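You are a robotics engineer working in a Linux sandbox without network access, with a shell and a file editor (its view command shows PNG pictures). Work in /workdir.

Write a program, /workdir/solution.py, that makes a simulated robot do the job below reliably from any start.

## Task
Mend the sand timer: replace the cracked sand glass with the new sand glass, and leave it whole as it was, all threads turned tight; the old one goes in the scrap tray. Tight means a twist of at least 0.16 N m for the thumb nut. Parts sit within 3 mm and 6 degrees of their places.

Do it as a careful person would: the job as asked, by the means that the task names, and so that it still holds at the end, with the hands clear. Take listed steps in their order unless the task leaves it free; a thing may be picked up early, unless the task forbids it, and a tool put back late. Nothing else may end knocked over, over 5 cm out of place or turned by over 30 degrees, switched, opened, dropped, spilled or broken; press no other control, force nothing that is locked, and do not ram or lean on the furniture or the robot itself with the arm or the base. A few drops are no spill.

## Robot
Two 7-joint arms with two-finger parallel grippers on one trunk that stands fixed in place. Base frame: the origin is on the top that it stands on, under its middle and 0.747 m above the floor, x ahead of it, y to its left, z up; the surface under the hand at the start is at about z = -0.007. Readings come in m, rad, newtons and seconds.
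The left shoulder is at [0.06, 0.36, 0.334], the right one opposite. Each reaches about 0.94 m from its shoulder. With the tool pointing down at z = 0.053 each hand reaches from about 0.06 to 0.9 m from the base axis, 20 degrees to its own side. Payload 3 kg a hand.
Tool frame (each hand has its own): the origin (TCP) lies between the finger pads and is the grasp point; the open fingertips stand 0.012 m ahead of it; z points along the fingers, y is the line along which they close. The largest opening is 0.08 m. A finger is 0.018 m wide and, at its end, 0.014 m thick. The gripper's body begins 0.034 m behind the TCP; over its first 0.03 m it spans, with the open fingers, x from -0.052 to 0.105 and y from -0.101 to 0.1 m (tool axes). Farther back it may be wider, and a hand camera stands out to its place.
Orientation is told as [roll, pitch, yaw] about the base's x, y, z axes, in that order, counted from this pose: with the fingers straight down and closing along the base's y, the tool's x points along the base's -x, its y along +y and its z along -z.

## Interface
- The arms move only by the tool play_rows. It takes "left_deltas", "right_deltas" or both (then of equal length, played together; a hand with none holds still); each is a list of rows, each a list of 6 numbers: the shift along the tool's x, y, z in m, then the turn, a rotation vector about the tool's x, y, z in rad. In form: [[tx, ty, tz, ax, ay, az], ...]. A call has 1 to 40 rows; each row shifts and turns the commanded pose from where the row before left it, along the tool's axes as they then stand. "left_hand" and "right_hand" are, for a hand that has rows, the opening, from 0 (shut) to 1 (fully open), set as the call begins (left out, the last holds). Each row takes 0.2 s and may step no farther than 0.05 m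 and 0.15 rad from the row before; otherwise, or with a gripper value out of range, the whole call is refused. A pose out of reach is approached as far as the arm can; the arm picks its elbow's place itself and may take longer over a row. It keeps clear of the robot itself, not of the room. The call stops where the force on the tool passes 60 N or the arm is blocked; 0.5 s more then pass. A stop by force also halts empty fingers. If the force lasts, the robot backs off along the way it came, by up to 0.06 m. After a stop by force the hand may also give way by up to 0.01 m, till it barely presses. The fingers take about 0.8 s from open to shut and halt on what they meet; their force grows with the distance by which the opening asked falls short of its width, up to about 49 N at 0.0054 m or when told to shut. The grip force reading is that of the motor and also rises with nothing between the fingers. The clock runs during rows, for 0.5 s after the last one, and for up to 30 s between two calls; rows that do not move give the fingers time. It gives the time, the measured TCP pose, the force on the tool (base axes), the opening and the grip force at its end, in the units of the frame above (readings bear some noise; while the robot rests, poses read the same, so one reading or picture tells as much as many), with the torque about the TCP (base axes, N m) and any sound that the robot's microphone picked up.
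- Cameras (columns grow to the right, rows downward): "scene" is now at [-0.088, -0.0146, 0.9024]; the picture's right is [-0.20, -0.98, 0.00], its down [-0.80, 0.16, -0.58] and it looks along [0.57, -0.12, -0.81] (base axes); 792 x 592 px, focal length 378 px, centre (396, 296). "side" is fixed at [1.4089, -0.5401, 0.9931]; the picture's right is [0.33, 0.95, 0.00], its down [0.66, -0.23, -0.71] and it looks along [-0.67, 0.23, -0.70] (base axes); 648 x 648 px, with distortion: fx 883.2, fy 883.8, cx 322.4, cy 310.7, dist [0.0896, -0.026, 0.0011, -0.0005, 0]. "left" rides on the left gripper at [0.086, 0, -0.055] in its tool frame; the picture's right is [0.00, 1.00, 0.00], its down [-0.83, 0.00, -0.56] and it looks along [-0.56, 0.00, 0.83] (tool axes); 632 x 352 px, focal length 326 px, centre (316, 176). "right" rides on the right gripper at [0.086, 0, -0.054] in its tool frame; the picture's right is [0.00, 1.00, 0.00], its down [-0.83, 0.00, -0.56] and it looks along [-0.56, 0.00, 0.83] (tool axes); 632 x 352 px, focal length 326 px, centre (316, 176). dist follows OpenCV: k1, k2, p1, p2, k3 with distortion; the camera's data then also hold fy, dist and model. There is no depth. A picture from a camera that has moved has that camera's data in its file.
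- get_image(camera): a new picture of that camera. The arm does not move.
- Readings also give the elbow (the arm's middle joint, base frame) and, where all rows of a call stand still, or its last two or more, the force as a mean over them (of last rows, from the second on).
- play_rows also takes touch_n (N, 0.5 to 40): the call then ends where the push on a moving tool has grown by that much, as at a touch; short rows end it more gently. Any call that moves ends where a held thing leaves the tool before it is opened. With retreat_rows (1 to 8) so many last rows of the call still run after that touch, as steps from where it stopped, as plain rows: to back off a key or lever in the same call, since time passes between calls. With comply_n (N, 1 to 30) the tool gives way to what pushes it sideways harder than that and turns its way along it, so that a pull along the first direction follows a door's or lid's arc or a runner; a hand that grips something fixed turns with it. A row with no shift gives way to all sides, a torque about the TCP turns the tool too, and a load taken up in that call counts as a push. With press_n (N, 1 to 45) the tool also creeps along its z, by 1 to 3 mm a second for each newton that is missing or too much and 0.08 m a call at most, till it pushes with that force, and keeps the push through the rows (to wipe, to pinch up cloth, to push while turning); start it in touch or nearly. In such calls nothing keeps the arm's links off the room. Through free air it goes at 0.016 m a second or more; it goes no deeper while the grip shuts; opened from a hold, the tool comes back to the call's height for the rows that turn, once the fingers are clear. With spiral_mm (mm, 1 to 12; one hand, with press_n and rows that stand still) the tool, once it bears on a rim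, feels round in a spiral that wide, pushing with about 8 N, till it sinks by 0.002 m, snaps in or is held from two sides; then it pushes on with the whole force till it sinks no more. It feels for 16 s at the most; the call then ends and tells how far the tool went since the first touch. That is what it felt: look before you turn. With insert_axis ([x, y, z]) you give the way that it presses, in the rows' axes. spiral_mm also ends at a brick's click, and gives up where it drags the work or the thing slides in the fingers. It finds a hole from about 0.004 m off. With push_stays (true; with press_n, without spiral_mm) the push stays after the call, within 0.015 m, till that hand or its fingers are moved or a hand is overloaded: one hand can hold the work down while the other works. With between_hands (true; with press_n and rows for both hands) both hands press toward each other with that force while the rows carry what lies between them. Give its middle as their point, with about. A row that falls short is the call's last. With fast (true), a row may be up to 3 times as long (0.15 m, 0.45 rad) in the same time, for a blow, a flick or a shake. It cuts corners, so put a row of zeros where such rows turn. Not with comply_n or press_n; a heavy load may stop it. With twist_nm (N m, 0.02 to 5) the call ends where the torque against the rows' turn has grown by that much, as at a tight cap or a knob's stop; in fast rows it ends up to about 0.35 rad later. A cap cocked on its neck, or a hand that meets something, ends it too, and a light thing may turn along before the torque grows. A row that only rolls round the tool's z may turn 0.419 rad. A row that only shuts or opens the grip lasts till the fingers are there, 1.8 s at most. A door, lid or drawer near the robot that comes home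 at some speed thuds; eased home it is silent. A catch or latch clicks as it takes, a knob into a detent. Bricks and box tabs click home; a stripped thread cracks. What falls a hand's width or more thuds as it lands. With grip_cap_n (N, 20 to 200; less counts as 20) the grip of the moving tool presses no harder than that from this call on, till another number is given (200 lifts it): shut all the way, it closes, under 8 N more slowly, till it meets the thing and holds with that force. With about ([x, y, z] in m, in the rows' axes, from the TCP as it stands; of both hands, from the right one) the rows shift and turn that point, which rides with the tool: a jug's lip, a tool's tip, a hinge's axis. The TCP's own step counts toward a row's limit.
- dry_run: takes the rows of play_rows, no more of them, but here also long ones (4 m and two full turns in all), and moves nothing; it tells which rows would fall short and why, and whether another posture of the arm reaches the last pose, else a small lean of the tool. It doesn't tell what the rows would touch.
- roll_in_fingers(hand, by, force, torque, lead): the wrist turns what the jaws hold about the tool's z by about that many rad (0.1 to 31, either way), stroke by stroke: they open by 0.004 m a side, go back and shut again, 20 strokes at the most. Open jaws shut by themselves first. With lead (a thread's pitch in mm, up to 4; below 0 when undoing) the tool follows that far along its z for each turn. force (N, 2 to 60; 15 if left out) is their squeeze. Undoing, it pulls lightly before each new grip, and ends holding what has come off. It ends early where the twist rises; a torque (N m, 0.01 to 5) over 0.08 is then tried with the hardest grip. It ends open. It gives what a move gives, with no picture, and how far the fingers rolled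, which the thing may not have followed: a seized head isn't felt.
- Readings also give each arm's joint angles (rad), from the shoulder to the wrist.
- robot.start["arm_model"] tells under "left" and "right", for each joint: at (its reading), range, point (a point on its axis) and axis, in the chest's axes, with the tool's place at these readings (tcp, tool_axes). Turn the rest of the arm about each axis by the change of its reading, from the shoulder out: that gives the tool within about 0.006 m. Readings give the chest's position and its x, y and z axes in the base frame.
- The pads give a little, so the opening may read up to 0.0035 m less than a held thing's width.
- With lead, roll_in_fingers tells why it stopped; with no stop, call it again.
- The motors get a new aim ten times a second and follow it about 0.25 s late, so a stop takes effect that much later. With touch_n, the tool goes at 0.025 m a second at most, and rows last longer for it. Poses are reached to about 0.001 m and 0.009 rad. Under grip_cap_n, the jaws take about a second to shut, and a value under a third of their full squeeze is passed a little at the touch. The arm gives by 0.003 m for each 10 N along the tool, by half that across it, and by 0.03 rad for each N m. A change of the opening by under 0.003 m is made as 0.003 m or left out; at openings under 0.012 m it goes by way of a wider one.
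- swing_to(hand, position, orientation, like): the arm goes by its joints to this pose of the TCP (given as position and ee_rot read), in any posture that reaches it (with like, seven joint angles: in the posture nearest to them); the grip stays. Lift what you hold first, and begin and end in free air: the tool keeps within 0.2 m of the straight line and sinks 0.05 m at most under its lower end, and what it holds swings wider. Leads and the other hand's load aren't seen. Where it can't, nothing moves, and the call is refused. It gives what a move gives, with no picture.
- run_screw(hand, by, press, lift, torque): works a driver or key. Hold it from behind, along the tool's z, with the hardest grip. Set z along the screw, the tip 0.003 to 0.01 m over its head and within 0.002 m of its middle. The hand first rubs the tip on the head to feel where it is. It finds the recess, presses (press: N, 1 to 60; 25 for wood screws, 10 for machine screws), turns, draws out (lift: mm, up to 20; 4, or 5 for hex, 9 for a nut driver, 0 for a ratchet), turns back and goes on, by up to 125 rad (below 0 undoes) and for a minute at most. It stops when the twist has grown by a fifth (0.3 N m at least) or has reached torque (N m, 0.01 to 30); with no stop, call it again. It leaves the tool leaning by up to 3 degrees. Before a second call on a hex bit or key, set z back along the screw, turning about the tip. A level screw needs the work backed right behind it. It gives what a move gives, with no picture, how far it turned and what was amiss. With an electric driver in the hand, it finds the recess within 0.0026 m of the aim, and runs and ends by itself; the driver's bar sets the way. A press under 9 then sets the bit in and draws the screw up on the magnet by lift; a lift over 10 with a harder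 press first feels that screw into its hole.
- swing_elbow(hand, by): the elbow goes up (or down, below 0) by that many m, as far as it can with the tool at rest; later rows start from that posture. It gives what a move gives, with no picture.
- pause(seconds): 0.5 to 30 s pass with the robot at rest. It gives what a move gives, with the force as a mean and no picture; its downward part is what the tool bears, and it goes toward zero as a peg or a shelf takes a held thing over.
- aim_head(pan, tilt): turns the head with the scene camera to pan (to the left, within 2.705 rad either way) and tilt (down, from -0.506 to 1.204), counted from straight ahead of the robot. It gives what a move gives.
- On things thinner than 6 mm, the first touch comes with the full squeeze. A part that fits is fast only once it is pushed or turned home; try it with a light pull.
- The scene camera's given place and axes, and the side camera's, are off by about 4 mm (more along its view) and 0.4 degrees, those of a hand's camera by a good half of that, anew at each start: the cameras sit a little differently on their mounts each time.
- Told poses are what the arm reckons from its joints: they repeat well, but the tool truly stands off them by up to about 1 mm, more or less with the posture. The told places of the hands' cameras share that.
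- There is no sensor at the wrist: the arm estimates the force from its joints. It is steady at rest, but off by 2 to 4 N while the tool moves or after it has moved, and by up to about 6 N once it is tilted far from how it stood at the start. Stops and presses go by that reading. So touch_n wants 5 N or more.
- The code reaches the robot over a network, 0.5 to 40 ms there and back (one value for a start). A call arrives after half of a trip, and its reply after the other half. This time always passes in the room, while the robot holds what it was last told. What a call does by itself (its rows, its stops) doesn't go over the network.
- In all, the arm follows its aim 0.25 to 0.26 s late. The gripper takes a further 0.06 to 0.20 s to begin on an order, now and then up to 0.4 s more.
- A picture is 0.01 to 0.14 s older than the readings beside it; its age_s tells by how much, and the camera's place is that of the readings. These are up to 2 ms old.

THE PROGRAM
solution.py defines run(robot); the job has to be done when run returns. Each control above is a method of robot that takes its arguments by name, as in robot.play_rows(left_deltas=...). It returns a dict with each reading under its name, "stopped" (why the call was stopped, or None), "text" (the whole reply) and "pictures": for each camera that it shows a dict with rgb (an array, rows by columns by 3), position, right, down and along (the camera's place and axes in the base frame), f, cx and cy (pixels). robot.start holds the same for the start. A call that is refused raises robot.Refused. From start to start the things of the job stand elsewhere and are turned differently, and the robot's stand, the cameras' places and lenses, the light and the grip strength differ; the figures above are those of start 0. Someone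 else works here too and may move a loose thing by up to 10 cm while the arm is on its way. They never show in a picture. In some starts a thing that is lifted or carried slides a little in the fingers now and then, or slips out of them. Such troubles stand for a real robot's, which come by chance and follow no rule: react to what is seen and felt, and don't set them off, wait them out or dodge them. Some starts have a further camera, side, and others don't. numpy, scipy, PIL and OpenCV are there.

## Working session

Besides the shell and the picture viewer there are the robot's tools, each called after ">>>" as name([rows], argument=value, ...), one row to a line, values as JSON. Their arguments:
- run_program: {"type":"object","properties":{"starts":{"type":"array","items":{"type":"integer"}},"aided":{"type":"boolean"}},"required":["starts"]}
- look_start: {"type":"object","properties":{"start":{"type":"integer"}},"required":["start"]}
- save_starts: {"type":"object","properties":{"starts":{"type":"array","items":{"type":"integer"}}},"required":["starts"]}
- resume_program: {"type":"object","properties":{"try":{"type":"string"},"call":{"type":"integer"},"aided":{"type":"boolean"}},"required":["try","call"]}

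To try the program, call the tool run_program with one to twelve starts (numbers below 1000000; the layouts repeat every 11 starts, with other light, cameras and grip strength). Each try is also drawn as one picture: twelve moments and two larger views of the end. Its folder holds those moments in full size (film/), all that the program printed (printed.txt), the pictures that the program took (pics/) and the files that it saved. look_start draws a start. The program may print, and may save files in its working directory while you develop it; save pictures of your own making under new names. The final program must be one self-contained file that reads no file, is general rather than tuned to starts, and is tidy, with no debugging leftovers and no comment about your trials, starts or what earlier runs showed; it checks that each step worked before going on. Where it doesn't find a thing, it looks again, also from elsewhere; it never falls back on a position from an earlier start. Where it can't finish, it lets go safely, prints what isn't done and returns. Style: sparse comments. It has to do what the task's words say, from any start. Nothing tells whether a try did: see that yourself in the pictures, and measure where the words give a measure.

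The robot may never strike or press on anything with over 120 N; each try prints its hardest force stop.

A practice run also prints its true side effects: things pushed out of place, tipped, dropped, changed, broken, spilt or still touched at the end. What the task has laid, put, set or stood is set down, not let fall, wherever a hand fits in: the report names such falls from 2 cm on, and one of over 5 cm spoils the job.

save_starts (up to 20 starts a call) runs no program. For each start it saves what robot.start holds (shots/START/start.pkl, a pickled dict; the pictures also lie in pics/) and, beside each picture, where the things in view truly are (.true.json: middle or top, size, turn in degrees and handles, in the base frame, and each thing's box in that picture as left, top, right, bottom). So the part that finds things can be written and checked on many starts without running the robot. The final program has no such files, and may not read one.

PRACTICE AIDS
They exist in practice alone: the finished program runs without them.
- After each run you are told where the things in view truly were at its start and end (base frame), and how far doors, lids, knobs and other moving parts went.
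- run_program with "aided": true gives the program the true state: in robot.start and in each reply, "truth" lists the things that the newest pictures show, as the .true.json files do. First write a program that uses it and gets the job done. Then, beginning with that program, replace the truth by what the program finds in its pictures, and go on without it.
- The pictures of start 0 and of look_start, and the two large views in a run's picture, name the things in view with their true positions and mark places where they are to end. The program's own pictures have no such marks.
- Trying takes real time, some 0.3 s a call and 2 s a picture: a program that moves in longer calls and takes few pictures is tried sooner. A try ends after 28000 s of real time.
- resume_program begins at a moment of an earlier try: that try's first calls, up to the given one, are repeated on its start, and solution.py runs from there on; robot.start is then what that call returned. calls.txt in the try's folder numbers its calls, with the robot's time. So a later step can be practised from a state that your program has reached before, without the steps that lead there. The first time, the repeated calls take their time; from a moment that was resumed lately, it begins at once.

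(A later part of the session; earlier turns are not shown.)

```bash
cd /workdir; wc -l src/*.py; cat mk.sh; cat src/a_head.py src/b_shapes.py
```

```text
   46 src/a_head.py
  123 src/b_shapes.py
  208 src/c_view.py
  107 src/d_bench.py
  224 src/e_arm.py
  441 src/f_job.py
  274 src/g_nuts.py
  204 src/h_fallen.py
   78 src/i_main.py
 1705 total
#!/bin/bash
cd /workdir; cat src/[a-z]_*.py "$@" > solution.py; python -m py_compile solution.py && wc -l solution.py
"""Replace the cracked glass of a sand timer with the new one and screw the timer together again."""
import math
from collections import namedtuple
from operator import itemgetter

import cv2
import numpy as np
from scipy import ndimage
from scipy.optimize import least_squares
from scipy.spatial import cKDTree
from scipy.spatial.transform import Rotation

TURN = 2 * math.pi
UP = np.array([0.0, 0.0, 1.0])
FLAT = np.array([1.0, 1.0, 0.0])
FIRST = itemgetter(0)


class Trouble(Exception):
    """A step went wrong and may be tried again."""


class Dropped(Exception):
    """The held part has left the fingers."""


class Stuck(Exception):
    """The job can't go on."""


def turn_z(angle):
    return Rotation.from_rotvec([0, 0, angle]).as_matrix()


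def turn_y(angle):
    return Rotation.from_rotvec([0, angle, 0]).as_matrix()


def unit(v):
    return v / (np.linalg.norm(v, axis=-1, keepdims=True) + 1e-12)


def wrap(angle, period=TURN):
    return (angle + period / 2) % period - period / 2


# ---------------------------------------------------------------- shapes

# A turned solid: its profile runs from the foot up as (radius, height); one point alone is a ring.
# A profile of (x, y, z) points is a wire.
Solid = namedtuple("Solid", "profile at opaque drawn")


def solid(profile_mm, at=(0, 0, 0), opaque=True):
    return Solid(np.array(profile_mm, float) / 1000, np.array(at, float), opaque, True)


def blind(solids):
    """The same solids as things that only hide others."""
    return [s._replace(drawn=False) for s in solids]


def moved(solids, by):
    return [s._replace(at=s.at + by) for s in solids]


POSTS = [0.045 * np.array([math.cos(k * TURN / 3), math.sin(k * TURN / 3), 0]) for k in range(3)]
SEAT_Z, CUP_Z, PLATE_Z, NUT_Z, STUD_Z = 0.030, 0.139, 0.151, 0.161, 0.171
NUT_H, CUP_H, PLATE_H, GLASS_H = 0.020, 0.011, 0.026, 0.116

NUT = [solid([(3, 0), (11.5, 0), (11.5, 16), (8, 20), (0, 20)])]
CUP = [solid([(16.2, 0), (24.2, 0), (24.2, 11), (0, 11)])]
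DISC = [solid([(0, 0), (55.8, 0), (57.8, 2), (57.8, 8), (55.8, 10), (0, 10)]),
        solid([(12.9, 10), (12.9, 24.7), (11.6, 26), (0, 26)])]
HOLES = [solid([(3.6, 10)], p, False) for p in POSTS]
PLATE = DISC + HOLES
STUDS = [solid([(2.6, 151), (2.6, 171), (0, 171)], p) for p in POSTS]
BASE = [solid([(0, 16), (58, 16), (58, 28), (56, 30), (0, 30)]),
        solid([(24, 30), (24, 37), (16.2, 37)])]
FRAME = BASE + STUDS + [solid([(6.8, 30), (6.8, 34), (5.1, 38), (5.1, 143), (6.8, 147), (6.8, 151), (0, 151)], p)
                        for p in POSTS]
BULB = [(14.8, 10), (17.5, 14), (21.6, 19), (23, 24), (23.2, 29), (22.9, 34), (20.9, 40), (16.4, 47), (7.9, 54),
        (3.3, 58)]
GLASS = [solid([(14.8, 2)] + BULB + [(r, 116 - z) for r, z in BULB[-2::-1]] + [(14.8, 114), (13, 116), (0, 116)],
               opaque=False)]
SAND = [solid([(22.3, 31)], opaque=False)] + blind([solid([(13.5, 1), (13.5, 10), (17, 15), (20.5, 21), (22, 32)])])
TRAY = [solid([(math.copysign(43, math.cos(a)) + 12 * math.cos(a), math.copysign(73, math.sin(a)) + 12 * math.sin(a), 30)
               for a in np.radians([q + d for q in range(0, 360, 90) for d in (1, 45, 89)] + [1])], opaque=False)]
BOARD = [solid([(100, 130, 14), (-100, 130, 14), (-100, -130, 14), (100, -130, 14), (100, 130, 14)], opaque=False)]


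def ring(radius, z=0.0, count=24):
    a = np.linspace(0, TURN, count, endpoint=False)
    return np.c_[radius * np.cos(a), radius * np.sin(a), np.full(count, z)]


def patch(xs, ys, z):
    return np.array([(x, y, z) for x in xs for y in ys])


def surface(solids, step=0.006):
    points = []
    for s in solids:
        for start, end in zip(s.profile[:-1], s.profile[1:]):
            for x in np.linspace(start, end, 2 + int(np.linalg.norm(end - start) / step)):
                points.append(s.at + (ring(*x, 4 + int(TURN * x[0] / step)) if len(x) == 2 else x[None]))
    return np.concatenate(points)


def outline(solids, eye, step):
    """Points and tangents of the creases and silhouettes that are seen from eye."""
    points, tangents = [], []

    def add_line(start, end):
        count = max(1, int(np.linalg.norm(np.cross(end - start, unit(eye - start))) / step))
        points.append(start + np.outer((np.arange(count) + 0.5) / count, end - start))
        tangents.append(np.tile(unit(end - start), (count, 1)))

    for s in solids:
        if not s.drawn:
            continue
        if s.profile.shape[1] == 3:
            for start, end in zip(s.profile[:-1], s.profile[1:]):
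                add_line(s.at + start, s.at + end)
            continue
        r, z = s.profile.T
        e = eye - s.at
        rho, phi = math.hypot(e[0], e[1]) + 1e-9, math.atan2(e[1], e[0])
        normal = unit(np.c_[np.diff(z), -np.diff(r)])
        level = normal[:, 1] * (e[2] - z[:-1]) - normal[:, 0] * r[:-1]
        for k in np.flatnonzero(r > 0):
            a = np.linspace(-math.pi, math.pi, max(12, int(TURN * r[k] / step)), endpoint=False)
            front = [normal[j, 0] * rho * np.cos(a) + level[j] > 0 for j in (k - 1, k) if 0 <= j < len(normal)]
            if len(front) == 2 and normal[k - 1] @ normal[k] > 0.85:
                a = a[front[0] != front[1]]
            elif front and s.opaque:
                a = a[front[0] | front[-1]]
            c, n = np.cos(a + phi), np.sin(a + phi)
            points.append(s.at + np.c_[r[k] * c, r[k] * n, np.full(len(a), z[k])])
            tangents.append(np.c_[-n, c, 0 * a])
        for j in np.flatnonzero(np.abs(level) < np.abs(normal[:, 0]) * rho):
            half = math.acos(-level[j] / (normal[j, 0] * rho))
            for a in (phi - half, phi + half):
                add_line(*(s.at + np.c_[r[j:j + 2] * math.cos(a), r[j:j + 2] * math.sin(a), z[j:j + 2]]))
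    points, tangents = np.concatenate(points), np.concatenate(tangents)
    seen = ~hidden(points, solids, eye)
    return points[seen], tangents[seen]


def hidden(points, solids, eye):
    """Which points lie behind the opaque solids, each taken as a stack of slightly smaller drums."""
    ray = eye - points
    ray[np.abs(ray[:, 2]) < 1e-9, 2] = 1e-9
    flat = (ray[:, :2] ** 2).sum(1) + 1e-12
    out = np.zeros(len(points), bool)
    for s in solids:
        if not s.opaque:
            continue
        q = points - s.at
        nearest = -(q[:, :2] * ray[:, :2]).sum(1) / flat
        for (r0, z0), (r1, z1) in zip(s.profile[:-1], s.profile[1:]):
            if z1 - z0 > 0.001:
                t0, t1 = (z0 + 3e-4 - q[:, 2]) / ray[:, 2], (z1 - 3e-4 - q[:, 2]) / ray[:, 2]
                low, high = np.maximum(np.minimum(t0, t1), 0), np.minimum(np.maximum(t0, t1), 1)
                at = q[:, :2] + ray[:, :2] * np.clip(nearest, low, high)[:, None]
                out |= (low < high) & (np.hypot(*at.T) < min(r0, r1) - 3e-4)
    return out
```

```bash
cd /workdir; cat src/e_arm.py
```

```text
# ---------------------------------------------------------------- moving

class Arm:
    """One arm. Its hand's axes are z up and x the way its camera looks; twist is the wrist's turn from mid-range."""
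    FLIP = np.array([-1.0, 1.0, -1.0])
    STILL = [0.0] * 6
    TWIST, TIP, SPAN = 0.75 * math.pi, 0.012, 0.08
    PALM = np.r_[patch(np.linspace(-0.035, 0.035, 4), np.linspace(-0.102, 0.102, 11), 0.034),
                 patch([-0.035, 0.035], np.linspace(-0.102, 0.102, 7), 0.1),
                 patch(np.linspace(-0.12, 0.052, 10), [-0.025, 0, 0.025], 0.034)]
    WRIST = np.r_[ring(0.05, 0.11, 10), ring(0.055, 0.24, 10), patch([-0.065, -0.11], np.linspace(-0.1, 0.1, 7), 0.152)]
    UPPER_ARM, FOREARM = 0.327, 0.393

    def __init__(self, robot, readings, side):
        self.robot, self.readings, self.side = robot, readings, side
        self.sign = 1 if side == "left" else -1
        self.shoulder = np.array([0.06, 0.36 * self.sign])
        self.links = robot.start["arm_model"][side]
        self.chest = Pose(np.array(readings["chest position"], float), np.array(readings["chest axes"], float).T)
        self.mount = upright([0, 0, 0])
        self.calibrated = False
        self.load = self.held = None
        self.aim = self.pose

    def read(self, name):
        return self.readings[f"{self.side}_{name}"]

    @property
    def pose(self):
        return Pose(np.array(self.read("position"), float), Rotation.from_euler("xyz", self.read("ee_rot")).as_matrix())

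    def reach(self, p):
        return float(np.linalg.norm(p[:2] - self.shoulder))

    def bearing(self, p):
        return math.atan2(p[1] - self.shoulder[1], p[0] - self.shoulder[0])

    def around(self, reach, bearing, z):
        return np.r_[self.shoulder + reach * np.array([math.cos(bearing), math.sin(bearing)]), z]

    def twist(self, pose):
        return wrap(pose.yaw - self.bearing(pose.p) + self.sign * math.pi / 4)

    def twisted(self, p, twist):
        return upright(p, self.bearing(p) + twist - self.sign * math.pi / 4)

    def aside(self, pose):
        """A quarter turn of the wrist, if possible the way that draws the elbow toward the robot's middle."""
        return self.sign * math.copysign(math.pi / 2, 0.9 - self.sign * self.twist(pose))

    def at_ease(self, pose):
        """Whether the wrist of a leaning hand is neither cramped nor stretched."""
        return 0.3 < self.reach(pose.apply(UP * 0.2)) < 0.75 and abs(self.twist(pose)) < self.TWIST - 0.4 * pose.tilt

    def body(self, pose):
        """Points on the low side of the palm, wrist and forearm."""
        axis, shoulder = pose.R[:, 2], np.r_[self.shoulder, self.chest.p[2]]
        forward = (pose.p - shoulder) * FLAT
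        for _ in range(3 if pose.tilt > 0.1 else 1):
            side = unit(np.cross(axis, forward))
            side *= math.copysign(1, side @ np.cross(UP, pose.p - shoulder))
            cuff = Pose(pose.p, np.c_[np.cross(side, axis), side, axis])
            wrist = cuff.apply(np.array([-0.088, 0, 0.207]))
            span, line = np.linalg.norm(wrist - shoulder), unit(wrist - shoulder)
            along = min((self.UPPER_ARM ** 2 - self.FOREARM ** 2 + span ** 2) / (2 * span), self.UPPER_ARM)
            across = unit(np.cross(UP, line))
            elbow = shoulder + along * line + math.sqrt(max(self.UPPER_ARM ** 2 - along ** 2, 0)) * np.cross(line, across)
            forward = wrist - elbow + 0.21 * np.cross(wrist - elbow, across)
        forearm = np.linspace(wrist, elbow, 12) + 0.058 * unit(np.cross(elbow - wrist, across))
        return np.r_[pose.apply(self.PALM), cuff.apply(self.WRIST),
                     np.concatenate([forearm + y * across for y in np.linspace(-0.1, 0.1, 5)])]

    def fingertips(self, pose, opening):
        return pose.apply(patch([-0.01, 0.01], np.linspace(-1, 1, 5) * (opening / 2 + 0.014), -self.TIP))

    def room(self, pose, opening, points):
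        """How far the fingers, the palm and the camera stay off points as the hand comes along its axis to a pose."""
        x, y, z = pose.local(points).T
        y, half = np.abs(y), opening / 2
        blocks = [(-0.009, 0.009, half, half + 0.015, -self.TIP), (-0.011, 0.011, half, half + 0.025, 0.008),
                  (-0.013, 0.013, half, half + 0.035, 0.021), (-0.033, 0.033, -1, 0.102, 0.034),
                  (-0.115, 0.052, -1, 0.025, 0.034)]
        return min(np.max([x0 - x, x - x1, y0 - y, y - y1, z0 - z], axis=0).min() for x0, x1, y0, y1, z0 in blocks)

    def underside(self, pose):
        """The arm's low points and those of its load; one that is held askew may swing down."""
        points = [self.body(pose), self.fingertips(pose, self.read("opening"))]
        if self.load:
            points.append((pose @ self.held).apply(self.load.hull))
        if self.load and self.load.astray:
            points.append(pose.p + self.load.hull - UP * self.load.height)
        return np.concatenate(points)

    def play(self, rows, **options):
        """Play rows given in the hand's axes; returns why they stopped, if they did."""
        for first in range(0, len(rows), 40):
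            part = [(np.array(row, float) * np.r_[self.FLIP, self.FLIP]).tolist() for row in rows[first:first + 40]]
            reply = self.robot.play_rows(**{f"{self.side}_deltas": part}, **options)
            self.readings.update(reply)
            for row in rows[first:first + 40]:
                self.aim = self.aim @ upright([0, 0, 0]).nudged(row)
            if reply["stopped"]:
                self.aim = self.pose
            if self.load and (self.read("opening") < self.load.width - 0.007 or "left the tool" in str(reply["stopped"])):
                raise Dropped
            if reply["stopped"]:
                return reply["stopped"]
        return None

    def hand_at(self, joints):
        pose, links = self.chest, self.links
        for point, axis, angle in zip(np.array(links["point"]), np.array(links["axis"]), joints - links["at"]):
            R = Rotation.from_rotvec(axis * angle).as_matrix()
            pose = pose @ Pose(point - R @ point, R)
        return pose @ Pose(np.array(links["tcp"]), np.array(links["tool_axes"]).T * self.FLIP)

    def square_elbow(self):
        """The elbow wanders sideways as the wrist turns; bring it back over the shoulder, with the hand at rest."""
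        def errors(joints):
            off = self.aim.inverse() @ self.hand_at(joints)
            return np.r_[5 * off.p, Rotation.from_matrix(off.R).as_rotvec(), joints[2] - now[2] + np.clip(now[2], -0.4, 0.4)]

        for _ in range(4):
            now = np.array(self.read("joint angles"), float)
            if abs(now[2]) < 0.25:
                return
            try:
                self.readings.update(self.robot.swing_to(
                    hand=self.side, position=self.aim.p.tolist(), like=least_squares(errors, now).x.tolist(),
                    orientation=Rotation.from_matrix(self.aim.R).as_euler("xyz").tolist()))
            except self.robot.Refused:
                return

    def path(self, start, goal, count, heights=None):
        """Poses along an arc round the shoulder, which keeps the elbow from swinging out behind."""
        ends = [np.r_[self.reach(pose.p), self.bearing(pose.p), pose.p[2], self.twist(pose),
                      Rotation.from_matrix(turn_z(-pose.yaw) @ pose.R).as_rotvec()] for pose in (start, goal)]
        way = np.linspace(*ends, count + 1)
        if heights is not None:
            way[1:-1, 2] = np.interp(np.linspace(0, 1, count + 1), np.linspace(0, 1, len(heights)), heights)[1:-1]
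        return [self.twisted(self.around(*x[:3]), x[3]).nudged(np.r_[0, 0, 0, x[4:]]) for x in way]

    def rows_to(self, goal, count, heights=None):
        poses = self.path(self.aim, goal, count, heights if count > 1 else None)
        steps = [a.inverse() @ b for a, b in zip(poses, poses[1:])]
        return np.array([np.r_[s.p, Rotation.from_matrix(s.R).as_rotvec()] for s in steps])

    def reaches(self, goal):
        rows = self.rows_to(goal, 12) * np.r_[self.FLIP, self.FLIP]
        return "fall short" not in self.robot.dry_run(**{f"{self.side}_deltas": rows.tolist()})["text"]

    def glide(self, goal, step, heights=None):
        count = 1
        while True:
            rows = self.rows_to(goal, count, heights)
            excess = max(np.linalg.norm(rows[:, :3], axis=1).max() / step, np.linalg.norm(rows[:, 3:], axis=1).max() / 0.145)
            if excess <= 1 and (heights is None or count > 3):
                break
            count = max(count + 1, math.ceil(count * excess))
        stopped = self.play(list(rows) + [self.STILL])
        if stopped:
            raise Trouble(f"the {self.side} arm was stopped: {stopped}")

    def move(self, goal, step=0.04, within=0.01):
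        """Go through free air to a pose, and correct the place where that falls short."""
        self.aim = Pose(self.pose.p + np.clip(self.aim.p - self.pose.p, -5e-4, 5e-4), self.aim.R)
        off = goal.inverse() @ self.aim
        if np.linalg.norm(off.p) > 1e-4 or Rotation.from_matrix(off.R).magnitude() > 0.001:
            self.glide(goal, step)
        for _ in range(2):
            miss = goal.p - self.pose.p
            if np.linalg.norm(miss) > 0.015:
                self.aim = self.pose
                raise Trouble(f"the {self.side} arm doesn't reach {goal.p.round(2)}")
            if np.linalg.norm(miss) > within:
                self.shift(0.7 * miss)

    def rise_to(self, z, step=0.03):
        self.move(Pose(np.r_[self.aim.p[:2], z], self.aim.R), step)

    def shift(self, by, count=1, **options):
        """A step in the base's axes from where the arm was last sent."""
        return self.play([np.r_[by @ self.aim.R / count, 0, 0, 0]] * count + [self.STILL], **options)

    def roll(self, angle, by=np.zeros(3), about=np.zeros(3), rate=0.41, **options):
        """Turn about the hand's z through the point `about` of the hand, while going `by` in the base's axes."""
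        count = max(1, math.ceil(abs(angle) / rate))
        rows = [np.r_[by @ self.aim.R @ turn_z(angle * k / count) / count + about - turn_z(angle / count) @ about,
                      0, 0, angle / count] for k in range(count)]
        return self.play(rows + [self.STILL], **options)

    def wind(self, twist, by=np.zeros(3)):
        self.roll(twist - self.twist(self.aim), by)

    def ease(self):
        """Stop pushing on whatever holds the hand."""
        self.play([np.r_[(self.pose.p - self.aim.p) @ self.aim.R, 0, 0, 0]])

    def lower(self, goal, up=UP):
        """Feel straight down to a pose; returns how far short of it the hand was stopped."""
        for _ in range(5):
            depth = (self.pose.p - goal.p) @ up
            if depth < 0.0005 or not self.shift(-up * depth, math.ceil(depth / 0.002), touch_n=5):
                break
            if depth - (self.pose.p - goal.p) @ up < 0.0006:
                break
        return (self.pose.p - goal.p) @ up

    def jaws(self, opening):
        self.play([self.STILL], **{f"{self.side}_hand": float(np.clip(opening / self.SPAN, 0, 1))})
        return self.read("opening")

    def look(self):
        view = View(self.robot.get_image(camera=self.side)["pictures"][self.side])
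        view.camera = view.camera @ self.mount
        view.hand, half = self.pose, self.read("opening") / 2
        finger = np.r_[patch([-0.011, 0.011], [half - 0.001, half + 0.016], -0.014),
                       patch([-0.011, 0.011], [half - 0.001, half + 0.017], 0.002),
                       patch([-0.014, 0.014], [half + 0.002, half + 0.036], 0.034)]
        for side in (1, -1):
            view.cover(view.hand.apply(finger * [1, side, 1]))
        return view
```

```bash
cd /workdir; cat src/c_view.py src/d_bench.py
```

```text
# ---------------------------------------------------------------- seeing

class Pose(namedtuple("Pose", "p R")):
    def apply(self, points):
        return points @ self.R.T + self.p

    def local(self, points):
        return (points - self.p) @ self.R

    def __matmul__(self, other):
        return Pose(self.apply(other.p), self.R @ other.R)

    def inverse(self):
        return Pose(self.local(np.zeros(3)), self.R.T)

    def nudged(self, d):
        """Shifted in the outer axes and turned about its own."""
        return Pose(self.p + d[:3], self.R @ Rotation.from_rotvec(d[3:]).as_matrix())

    @property
    def yaw(self):
        return math.atan2(self.R[1, 0], self.R[0, 0])

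    @property
    def tilt(self):
        return math.acos(np.clip(self.R[2, 2], -1, 1))


def upright(p, yaw=0.0):
    return Pose(np.array(p, float), turn_z(yaw))


class View:
    """A picture, its camera and its edges."""
    BINS = 8

    def __init__(self, picture):
        self.rgb = picture["rgb"]
        self.f, self.centre = picture["f"], np.array([picture["cx"], picture["cy"]]) - 0.5
        if picture.get("dist") is not None:
            lens = np.array([[self.f, 0, picture["cx"]], [0, picture.get("fy", self.f), picture["cy"]], [0, 0, 1]])
            plain = lens.copy()
            plain[1, 1] = self.f
            self.rgb = cv2.undistort(self.rgb, lens, np.array(picture["dist"], float), None, plain)
        axes = Rotation.from_matrix(np.array([picture[k] for k in ("right", "down", "along")], float).T)
        self.camera = Pose(np.array(picture["position"], float), axes.as_matrix())
        self.covered = np.zeros(self.rgb.shape[:2], np.uint8)
        self.tree = self.gaps = self.hand = None

    def project(self, points, camera=None):
        q = (camera or self.camera).local(points)
        return q[..., :2] / np.maximum(q[..., 2:], 1e-3) * self.f + self.centre

    def on_level(self, pixels, z):
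        ray = np.concatenate([(pixels - self.centre) / self.f, np.ones(np.shape(pixels)[:-1] + (1,))], -1)
        ray = ray @ self.camera.R.T
        return self.camera.p + ray * (z - self.camera.p[2]) / np.minimum(ray[..., 2:], -1e-3)

    def cover(self, points):
        cv2.fillConvexPoly(self.covered, cv2.convexHull(np.int32(self.project(points).clip(-9999, 9999))), 1)

    def cells(self, pixels):
        """Rows and columns of pixels, and whether each is in open view."""
        height, width = self.covered.shape
        col, row = np.moveaxis(np.rint(pixels).astype(int), -1, 0)
        inside = (col > 1) & (col < width - 2) & (row > 1) & (row < height - 2)
        row, col = row.clip(0, height - 1), col.clip(0, width - 1)
        return row, col, inside & (self.covered[row, col] == 0)

    def find_edges(self):
        if self.tree is not None:
            return
        image = cv2.GaussianBlur(np.log(self.rgb.astype(np.float32) + 60), (0, 0), 0.9)
        gx, gy = (cv2.Scharr(image, cv2.CV_32F, *d) / 32 for d in ((1, 0), (0, 1)))
        xx, yy, xy = ((a * b).sum(2) for a, b in ((gx, gx), (gy, gy), (gx, gy)))
        power = np.sqrt(np.hypot(xx - yy, 2 * xy))
        row, col = np.nonzero(power > max(0.012, 3 * np.median(power)))
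        angle = 0.5 * np.arctan2(2 * xy[row, col], (xx - yy)[row, col])
        normal = np.c_[np.cos(angle), np.sin(angle)]
        here = power[row, col]
        fore, aft = (ndimage.map_coordinates(power, [row + k * normal[:, 1], col + k * normal[:, 0]], order=1,
                                             mode="nearest") for k in (1, -1))
        peak = (here > fore) & (here >= aft)
        shift = 0.5 * (fore - aft)[peak] / (2 * here - fore - aft)[peak]
        self.edges = np.c_[col, row][peak] + normal[peak] * shift[:, None]
        self.angles = angle[peak]
        self.tree = cKDTree(self.keys(self.edges, self.angles))

    @staticmethod
    def keys(pixels, angles):
        return np.c_[pixels, 2.5 * np.cos(2 * angles), 2.5 * np.sin(2 * angles)]

    def edge_gaps(self):
        """For each direction, the distance from every pixel to an edge that runs that way."""
        if self.gaps is None:
            self.find_edges()
            row, col, _ = self.cells(self.edges)
            self.gaps = np.empty((self.BINS,) + self.covered.shape, np.float32)
            for k in range(self.BINS):
                alike = np.abs(wrap(self.angles - k * math.pi / self.BINS, math.pi)) < 0.85 * math.pi / self.BINS
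                blank = np.ones(self.covered.shape, np.uint8)
                blank[row[alike], col[alike]] = 0
                self.gaps[k] = cv2.distanceTransform(blank, cv2.DIST_L2, 3)
        return self.gaps

    def contour(self, solids, pose, spacing=2.0, camera=None):
        """The model's outline in its own axes, with each point's pixel and edge direction."""
        camera = camera or self.camera
        eye = pose.local(camera.p)
        step = spacing * np.linalg.norm(eye - solids[0].at) / self.f
        points, tangents = outline(solids, eye, step)
        pixels = self.project(pose.apply(points), camera)
        along = self.project(pose.apply(points + 1e-4 * tangents), camera) - pixels
        return points, pixels, np.arctan2(along[:, 0], -along[:, 1])

    def match(self, solids, pose, camera=None):
        """Outline points in open view, their normals, the nearest like edges and the distances to them."""
        self.find_edges()
        points, pixels, angles = self.contour(solids, pose, camera=camera)
        keep = self.cells(pixels)[2]
        gap, index = self.tree.query(self.keys(pixels[keep], angles[keep]))
        normals = np.c_[np.cos(angles), np.sin(angles)][keep]
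        return points[keep], normals, self.edges[index.clip(0, len(self.edges) - 1)], gap

    def hits(self, solids, pose):
        return np.exp(-(self.match(solids, pose)[3] / 1.6) ** 4)

    def score(self, solids, pose):
        """The share of the outline that lies on edges; 0 if too little of it is in view."""
        hits = self.hits(solids, pose)
        return float(hits.mean()) if len(hits) >= 12 else 0.0

    def yellowness(self, points):
        row, col, _ = self.cells(self.project(points))
        return float(np.median(np.log(self.rgb[row, col] + 20.0) @ [0.3, 0.7, -1]))

    def scan(self, solids, pose, shifts, slack):
        """A quick score of the model at each of many shifts."""
        gaps = self.edge_gaps()
        points, _, angles = self.contour(solids, pose, 3.0)
        pick = np.linspace(0, len(points) - 1, min(len(points), 160)).astype(int)
        bins = np.rint(angles[pick] / math.pi * self.BINS).astype(int) % self.BINS
        row, col, seen = self.cells(self.project(pose.apply(points[pick]) + shifts[:, None]))
        hits = np.exp(-(gaps[bins, row, col] / slack) ** 2) * seen
        return hits.sum(1) / np.maximum(seen.sum(1), 0.5 * len(pick))


def refine(views, solids, pose, spread, mount_spread=(0,) * 6):
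    """Pull a pose, and optionally the camera's mount, onto the edges; spread is how far each may be off."""
    spread = np.r_[spread, mount_spread].astype(float)
    free = np.flatnonzero(spread)
    change = np.zeros(12)

    def placed(d):
        mount = upright([0, 0, 0]).nudged(d[6:])
        return pose.nudged(d[:6]), [v.camera @ mount for v in views]

    for reach in (3.0, 2.2, 1.6, 1.4):
        now, cameras = placed(change)
        pairs = []
        for view, camera in zip(views, cameras):
            points, normals, edges, gap = view.match(solids, now, camera)
            near = gap < reach + 0.5
            pairs.append((points[near], normals[near], edges[near]))

        def errors(x):
            change[free] = x * spread[free]
            now, cameras = placed(change)
            out = [((view.project(now.apply(points), camera) - edges) * normals).sum(1)
                   for view, camera, (points, normals, edges) in zip(views, cameras, pairs)]
            out = np.concatenate(out) / (reach / 3)
            return np.r_[np.sign(out) * np.sqrt(np.log1p(out ** 2)) * 0.6, x]

        change[free] = least_squares(errors, change[free] / spread[free], diff_step=None, max_nfev=12).x * spread[free]
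    return placed(change)[0], upright([0, 0, 0]).nudged(change[6:])


def sweep(views, solids, centre, radius, turns, rises, distance, tile):
    """The best shift of a model, for each of its turns, on each tile of an area; as (score, pose), best first."""
    middle_height = UP * max(s.at[2] + s.profile[:, -1].max() for s in solids) / 2
    step = min(2.5 * distance / views[0].f, max(radius / 3, 5e-4))
    across = max(1, math.ceil(2 * radius / (tile * distance)))
    half = math.ceil(radius / across / step)
    line = np.arange(-half, half + 1) * step
    grid = np.stack(np.meshgrid(line, line, rises, indexing="ij"), -1)
    shifts, corners = grid.reshape(-1, 3), grid[::half, ::half, 0].reshape(-1, 3) + middle_height
    tiles = ((np.arange(across) + 0.5) / across * 2 - 1) * radius
    found = []
    for middle in centre + patch(tiles, tiles, 0):
        seeing = [view for view in views if across == 1 or view.cells(view.project(middle + corners))[2].any()]
        if seeing and np.linalg.norm(middle - centre) <= radius * (1 + 1 / across):
            for R in turns:
                scores = sum(view.scan(solids, Pose(middle, R), shifts, 2.5) for view in seeing)
                found.append((scores.max() - 0.5 * np.median(scores), Pose(middle + shifts[scores.argmax()], R)))
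    return sorted(found, key=FIRST, reverse=True), step


def search(view, solids, centre, radius, turns=(np.eye(3),), rises=(0.0,), keep=4):
    """The likeliest upright poses of a model within radius of centre, best first, as (score, pose)."""
    top = centre + UP * max(s.at[2] + s.profile[:, -1].max() for s in solids)
    found, step = sweep([view], solids, centre, radius, turns, rises, np.linalg.norm(view.camera.p - top), 0.18)
    spread = [2 * step, 2 * step, 0.003, 0, 0, 0.15 if len(turns) > 1 else 0.03]
    poses = [refine([view], solids, pose, spread)[0] for _, pose in found[:keep]]
    return sorted(((view.score(solids, pose), pose) for pose in poses), key=FIRST, reverse=True) or [(0.0, upright(centre))]


def yaws(period, step=0.26):
    return [turn_z(a) for a in np.linspace(0, period, max(1, math.ceil(period / step)), endpoint=False)]


# ---------------------------------------------------------------- the bench

def disc(radius):
    return cv2.getStructuringElement(cv2.MORPH_ELLIPSE, (2 * radius + 1, 2 * radius + 1))


def apart(points, hull):
    """How far points lie outside a convex hull, seen from above."""
    sides = ring(1.0, count=32).T
    return (points @ sides - (hull @ sides).max(0)).max(-1)


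class Thing:
    """Something on the bench; its pose is that of its foot. Parts have a grip height, a width and a seat."""

    def __init__(self, name, solids, radius, height, sure, period=0.0, grip=0.0, width=0.0, play=0.0):
        self.name, self.solids, self.radius, self.height = name, solids, radius, height
        self.sure, self.period, self.turns = sure, period, yaws(period)
        self.grip, self.width, self.opening = grip, width, width + 2 * play
        rim = solids[0].profile * FLAT if solids[0].profile.shape[1] == 3 else ring(radius)
        self.hull = np.r_[rim, rim + UP * height]
        self.skin = surface(solids)
        self.girths = [(grip - 0.006, width, 180 if width > 1.5 * radius else 10)]
        self.pose = self.seat = self.rests = self.ledges = None
        self.astray = False

    def belongs(self, seat, rests, ledges):
        """Its place in the timer, and the tilts (degrees) and heights on the timer at which it may lie after a fall."""
        self.seat, self.rests, self.ledges = seat, rests, ledges

    def doubt(self, why):
        """Mark a part as one that has to be looked for afresh; returns the mishap."""
        self.astray = True
        return Trouble(f"the {self.name} {why}")


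class Bench:
    """Bare places and tall things on the table, from one picture of the head camera."""
    CELL, CORNER, SIZE, TALLEST = 0.01, np.array([-0.2, -1.0]), (130, 200), 0.28

    def __init__(self, view, near):
        self.view, self.z = view, near[2]
        self.top, tone = self.plain(near + np.concatenate([ring(r, count=60) for r in (0.09, 0.13, 0.17)]))
        self.pale = cv2.morphologyEx(np.uint8(tone.min(2) > 0.4) & ~self.top, cv2.MORPH_CLOSE, disc(4))
        self.cells = np.stack(np.meshgrid(*map(np.arange, self.SIZE), [0], indexing="ij"), -1)[:, :, 0] * self.CELL
        self.cells += np.r_[self.CORNER, self.z]
        self.room = self.heights = None

    def plain(self, points):
        """The even surface on which most of the points lie, as a mask, and the picture's tones relative to it."""
        tone = np.log(cv2.GaussianBlur(self.view.rgb.astype(np.float32), (0, 0), 1.0) + 15)
        row, col, _ = self.view.cells(self.view.project(points))
        unlike = np.linalg.norm(tone[row, col][:, None] - tone[row, col], axis=2)
        usual = unlike[(unlike < 0.2).sum(1).argmax()] < 0.3
        row, col = row[usual], col[usual]
        tone -= np.median(tone[row, col], axis=0)
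        light = tone.mean(2)
        even = np.linalg.norm(cv2.morphologyEx(tone, cv2.MORPH_GRADIENT, disc(1)), axis=2) < 0.16
        like = even & (np.linalg.norm(tone - light[..., None], axis=2) < 0.11) & (np.abs(light) < 0.7)
        labels = ndimage.label(cv2.morphologyEx(np.uint8(like), cv2.MORPH_OPEN, disc(2)))[0]
        votes = np.bincount(labels[row, col], minlength=2)[1:]
        mask = np.isin(labels, 1 + np.flatnonzero(votes >= min(5, votes.max())))
        return cv2.morphologyEx(np.uint8(mask), cv2.MORPH_CLOSE, disc(3)), tone

    def shows(self, mask, points):
        row, col, seen = self.view.cells(self.view.project(points))
        return (mask[row, col] > 0) & seen

    def behind(self, things):
        mask = np.zeros_like(self.top)
        for thing in things:
            cv2.fillConvexPoly(mask, cv2.convexHull(np.int32(self.view.project(thing.pose.apply(thing.hull)))), 1)
        return cv2.dilate(mask, disc(4))

    def map_out(self, on_table, spare, board):
        """The table goes on behind what stands on it; an unknown pale thing may be as tall as its picture allows."""
        table = cv2.fillConvexPoly(np.zeros_like(self.top), cv2.convexHull(cv2.findNonZero(self.top)), 1)
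        bare = cv2.morphologyEx(self.top | self.behind(on_table) & table, cv2.MORPH_CLOSE, disc(3))
        others = [spare, board] if board.pose else [spare]
        if board.pose:
            floor = board.pose.apply(patch(np.linspace(-0.085, 0.085, 10), np.linspace(-0.115, 0.115, 12), 0.008))
            inside = cv2.fillConvexPoly(np.zeros_like(bare), cv2.convexHull(np.int32(self.view.project(floor))), 1)
            bare |= (self.plain(floor)[0] | self.behind([spare])) & inside
        self.room = ndimage.distance_transform_edt(self.shows(bare, self.cells)) * self.CELL
        labels = ndimage.label(cv2.morphologyEx(self.pale & ~self.behind(on_table + others), cv2.MORPH_OPEN, disc(5)))[0]
        inside = np.bincount(labels[table > 0], minlength=2)[1:]
        tall = cv2.dilate(np.uint8(np.isin(labels, 1 + np.flatnonzero(inside > 200))), disc(10)) & self.pale
        tall = cv2.morphologyEx(tall & cv2.dilate(table, disc(30)), cv2.MORPH_CLOSE, disc(7))
        footing = ndimage.binary_dilation(self.shows(tall, self.cells), disc(9))
        heights = np.zeros(self.SIZE)
        for height in np.arange(0.01, self.TALLEST + 0.001, 0.01):
            heights[footing & self.shows(tall, self.cells + UP * height)] = height
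        self.heights = ndimage.maximum_filter(heights, footprint=disc(2))

    def index(self, points):
        return tuple(np.rint((points[..., :2] - self.CORNER) / self.CELL).astype(int).clip(0, np.array(self.SIZE) - 1).T)

    def clearance(self, points, hulls, pad):
        """How far the lowest of the points passes over whatever stands on the table."""
        heights = self.heights[self.index(points)]
        tops = np.where(heights > 0, heights + self.z, -1.0)
        for hull in hulls:
            near = apart(points, hull) < pad
            tops[near] = np.maximum(tops[near], hull[:, 2].max())
        return float((points[:, 2] - tops).min())
```

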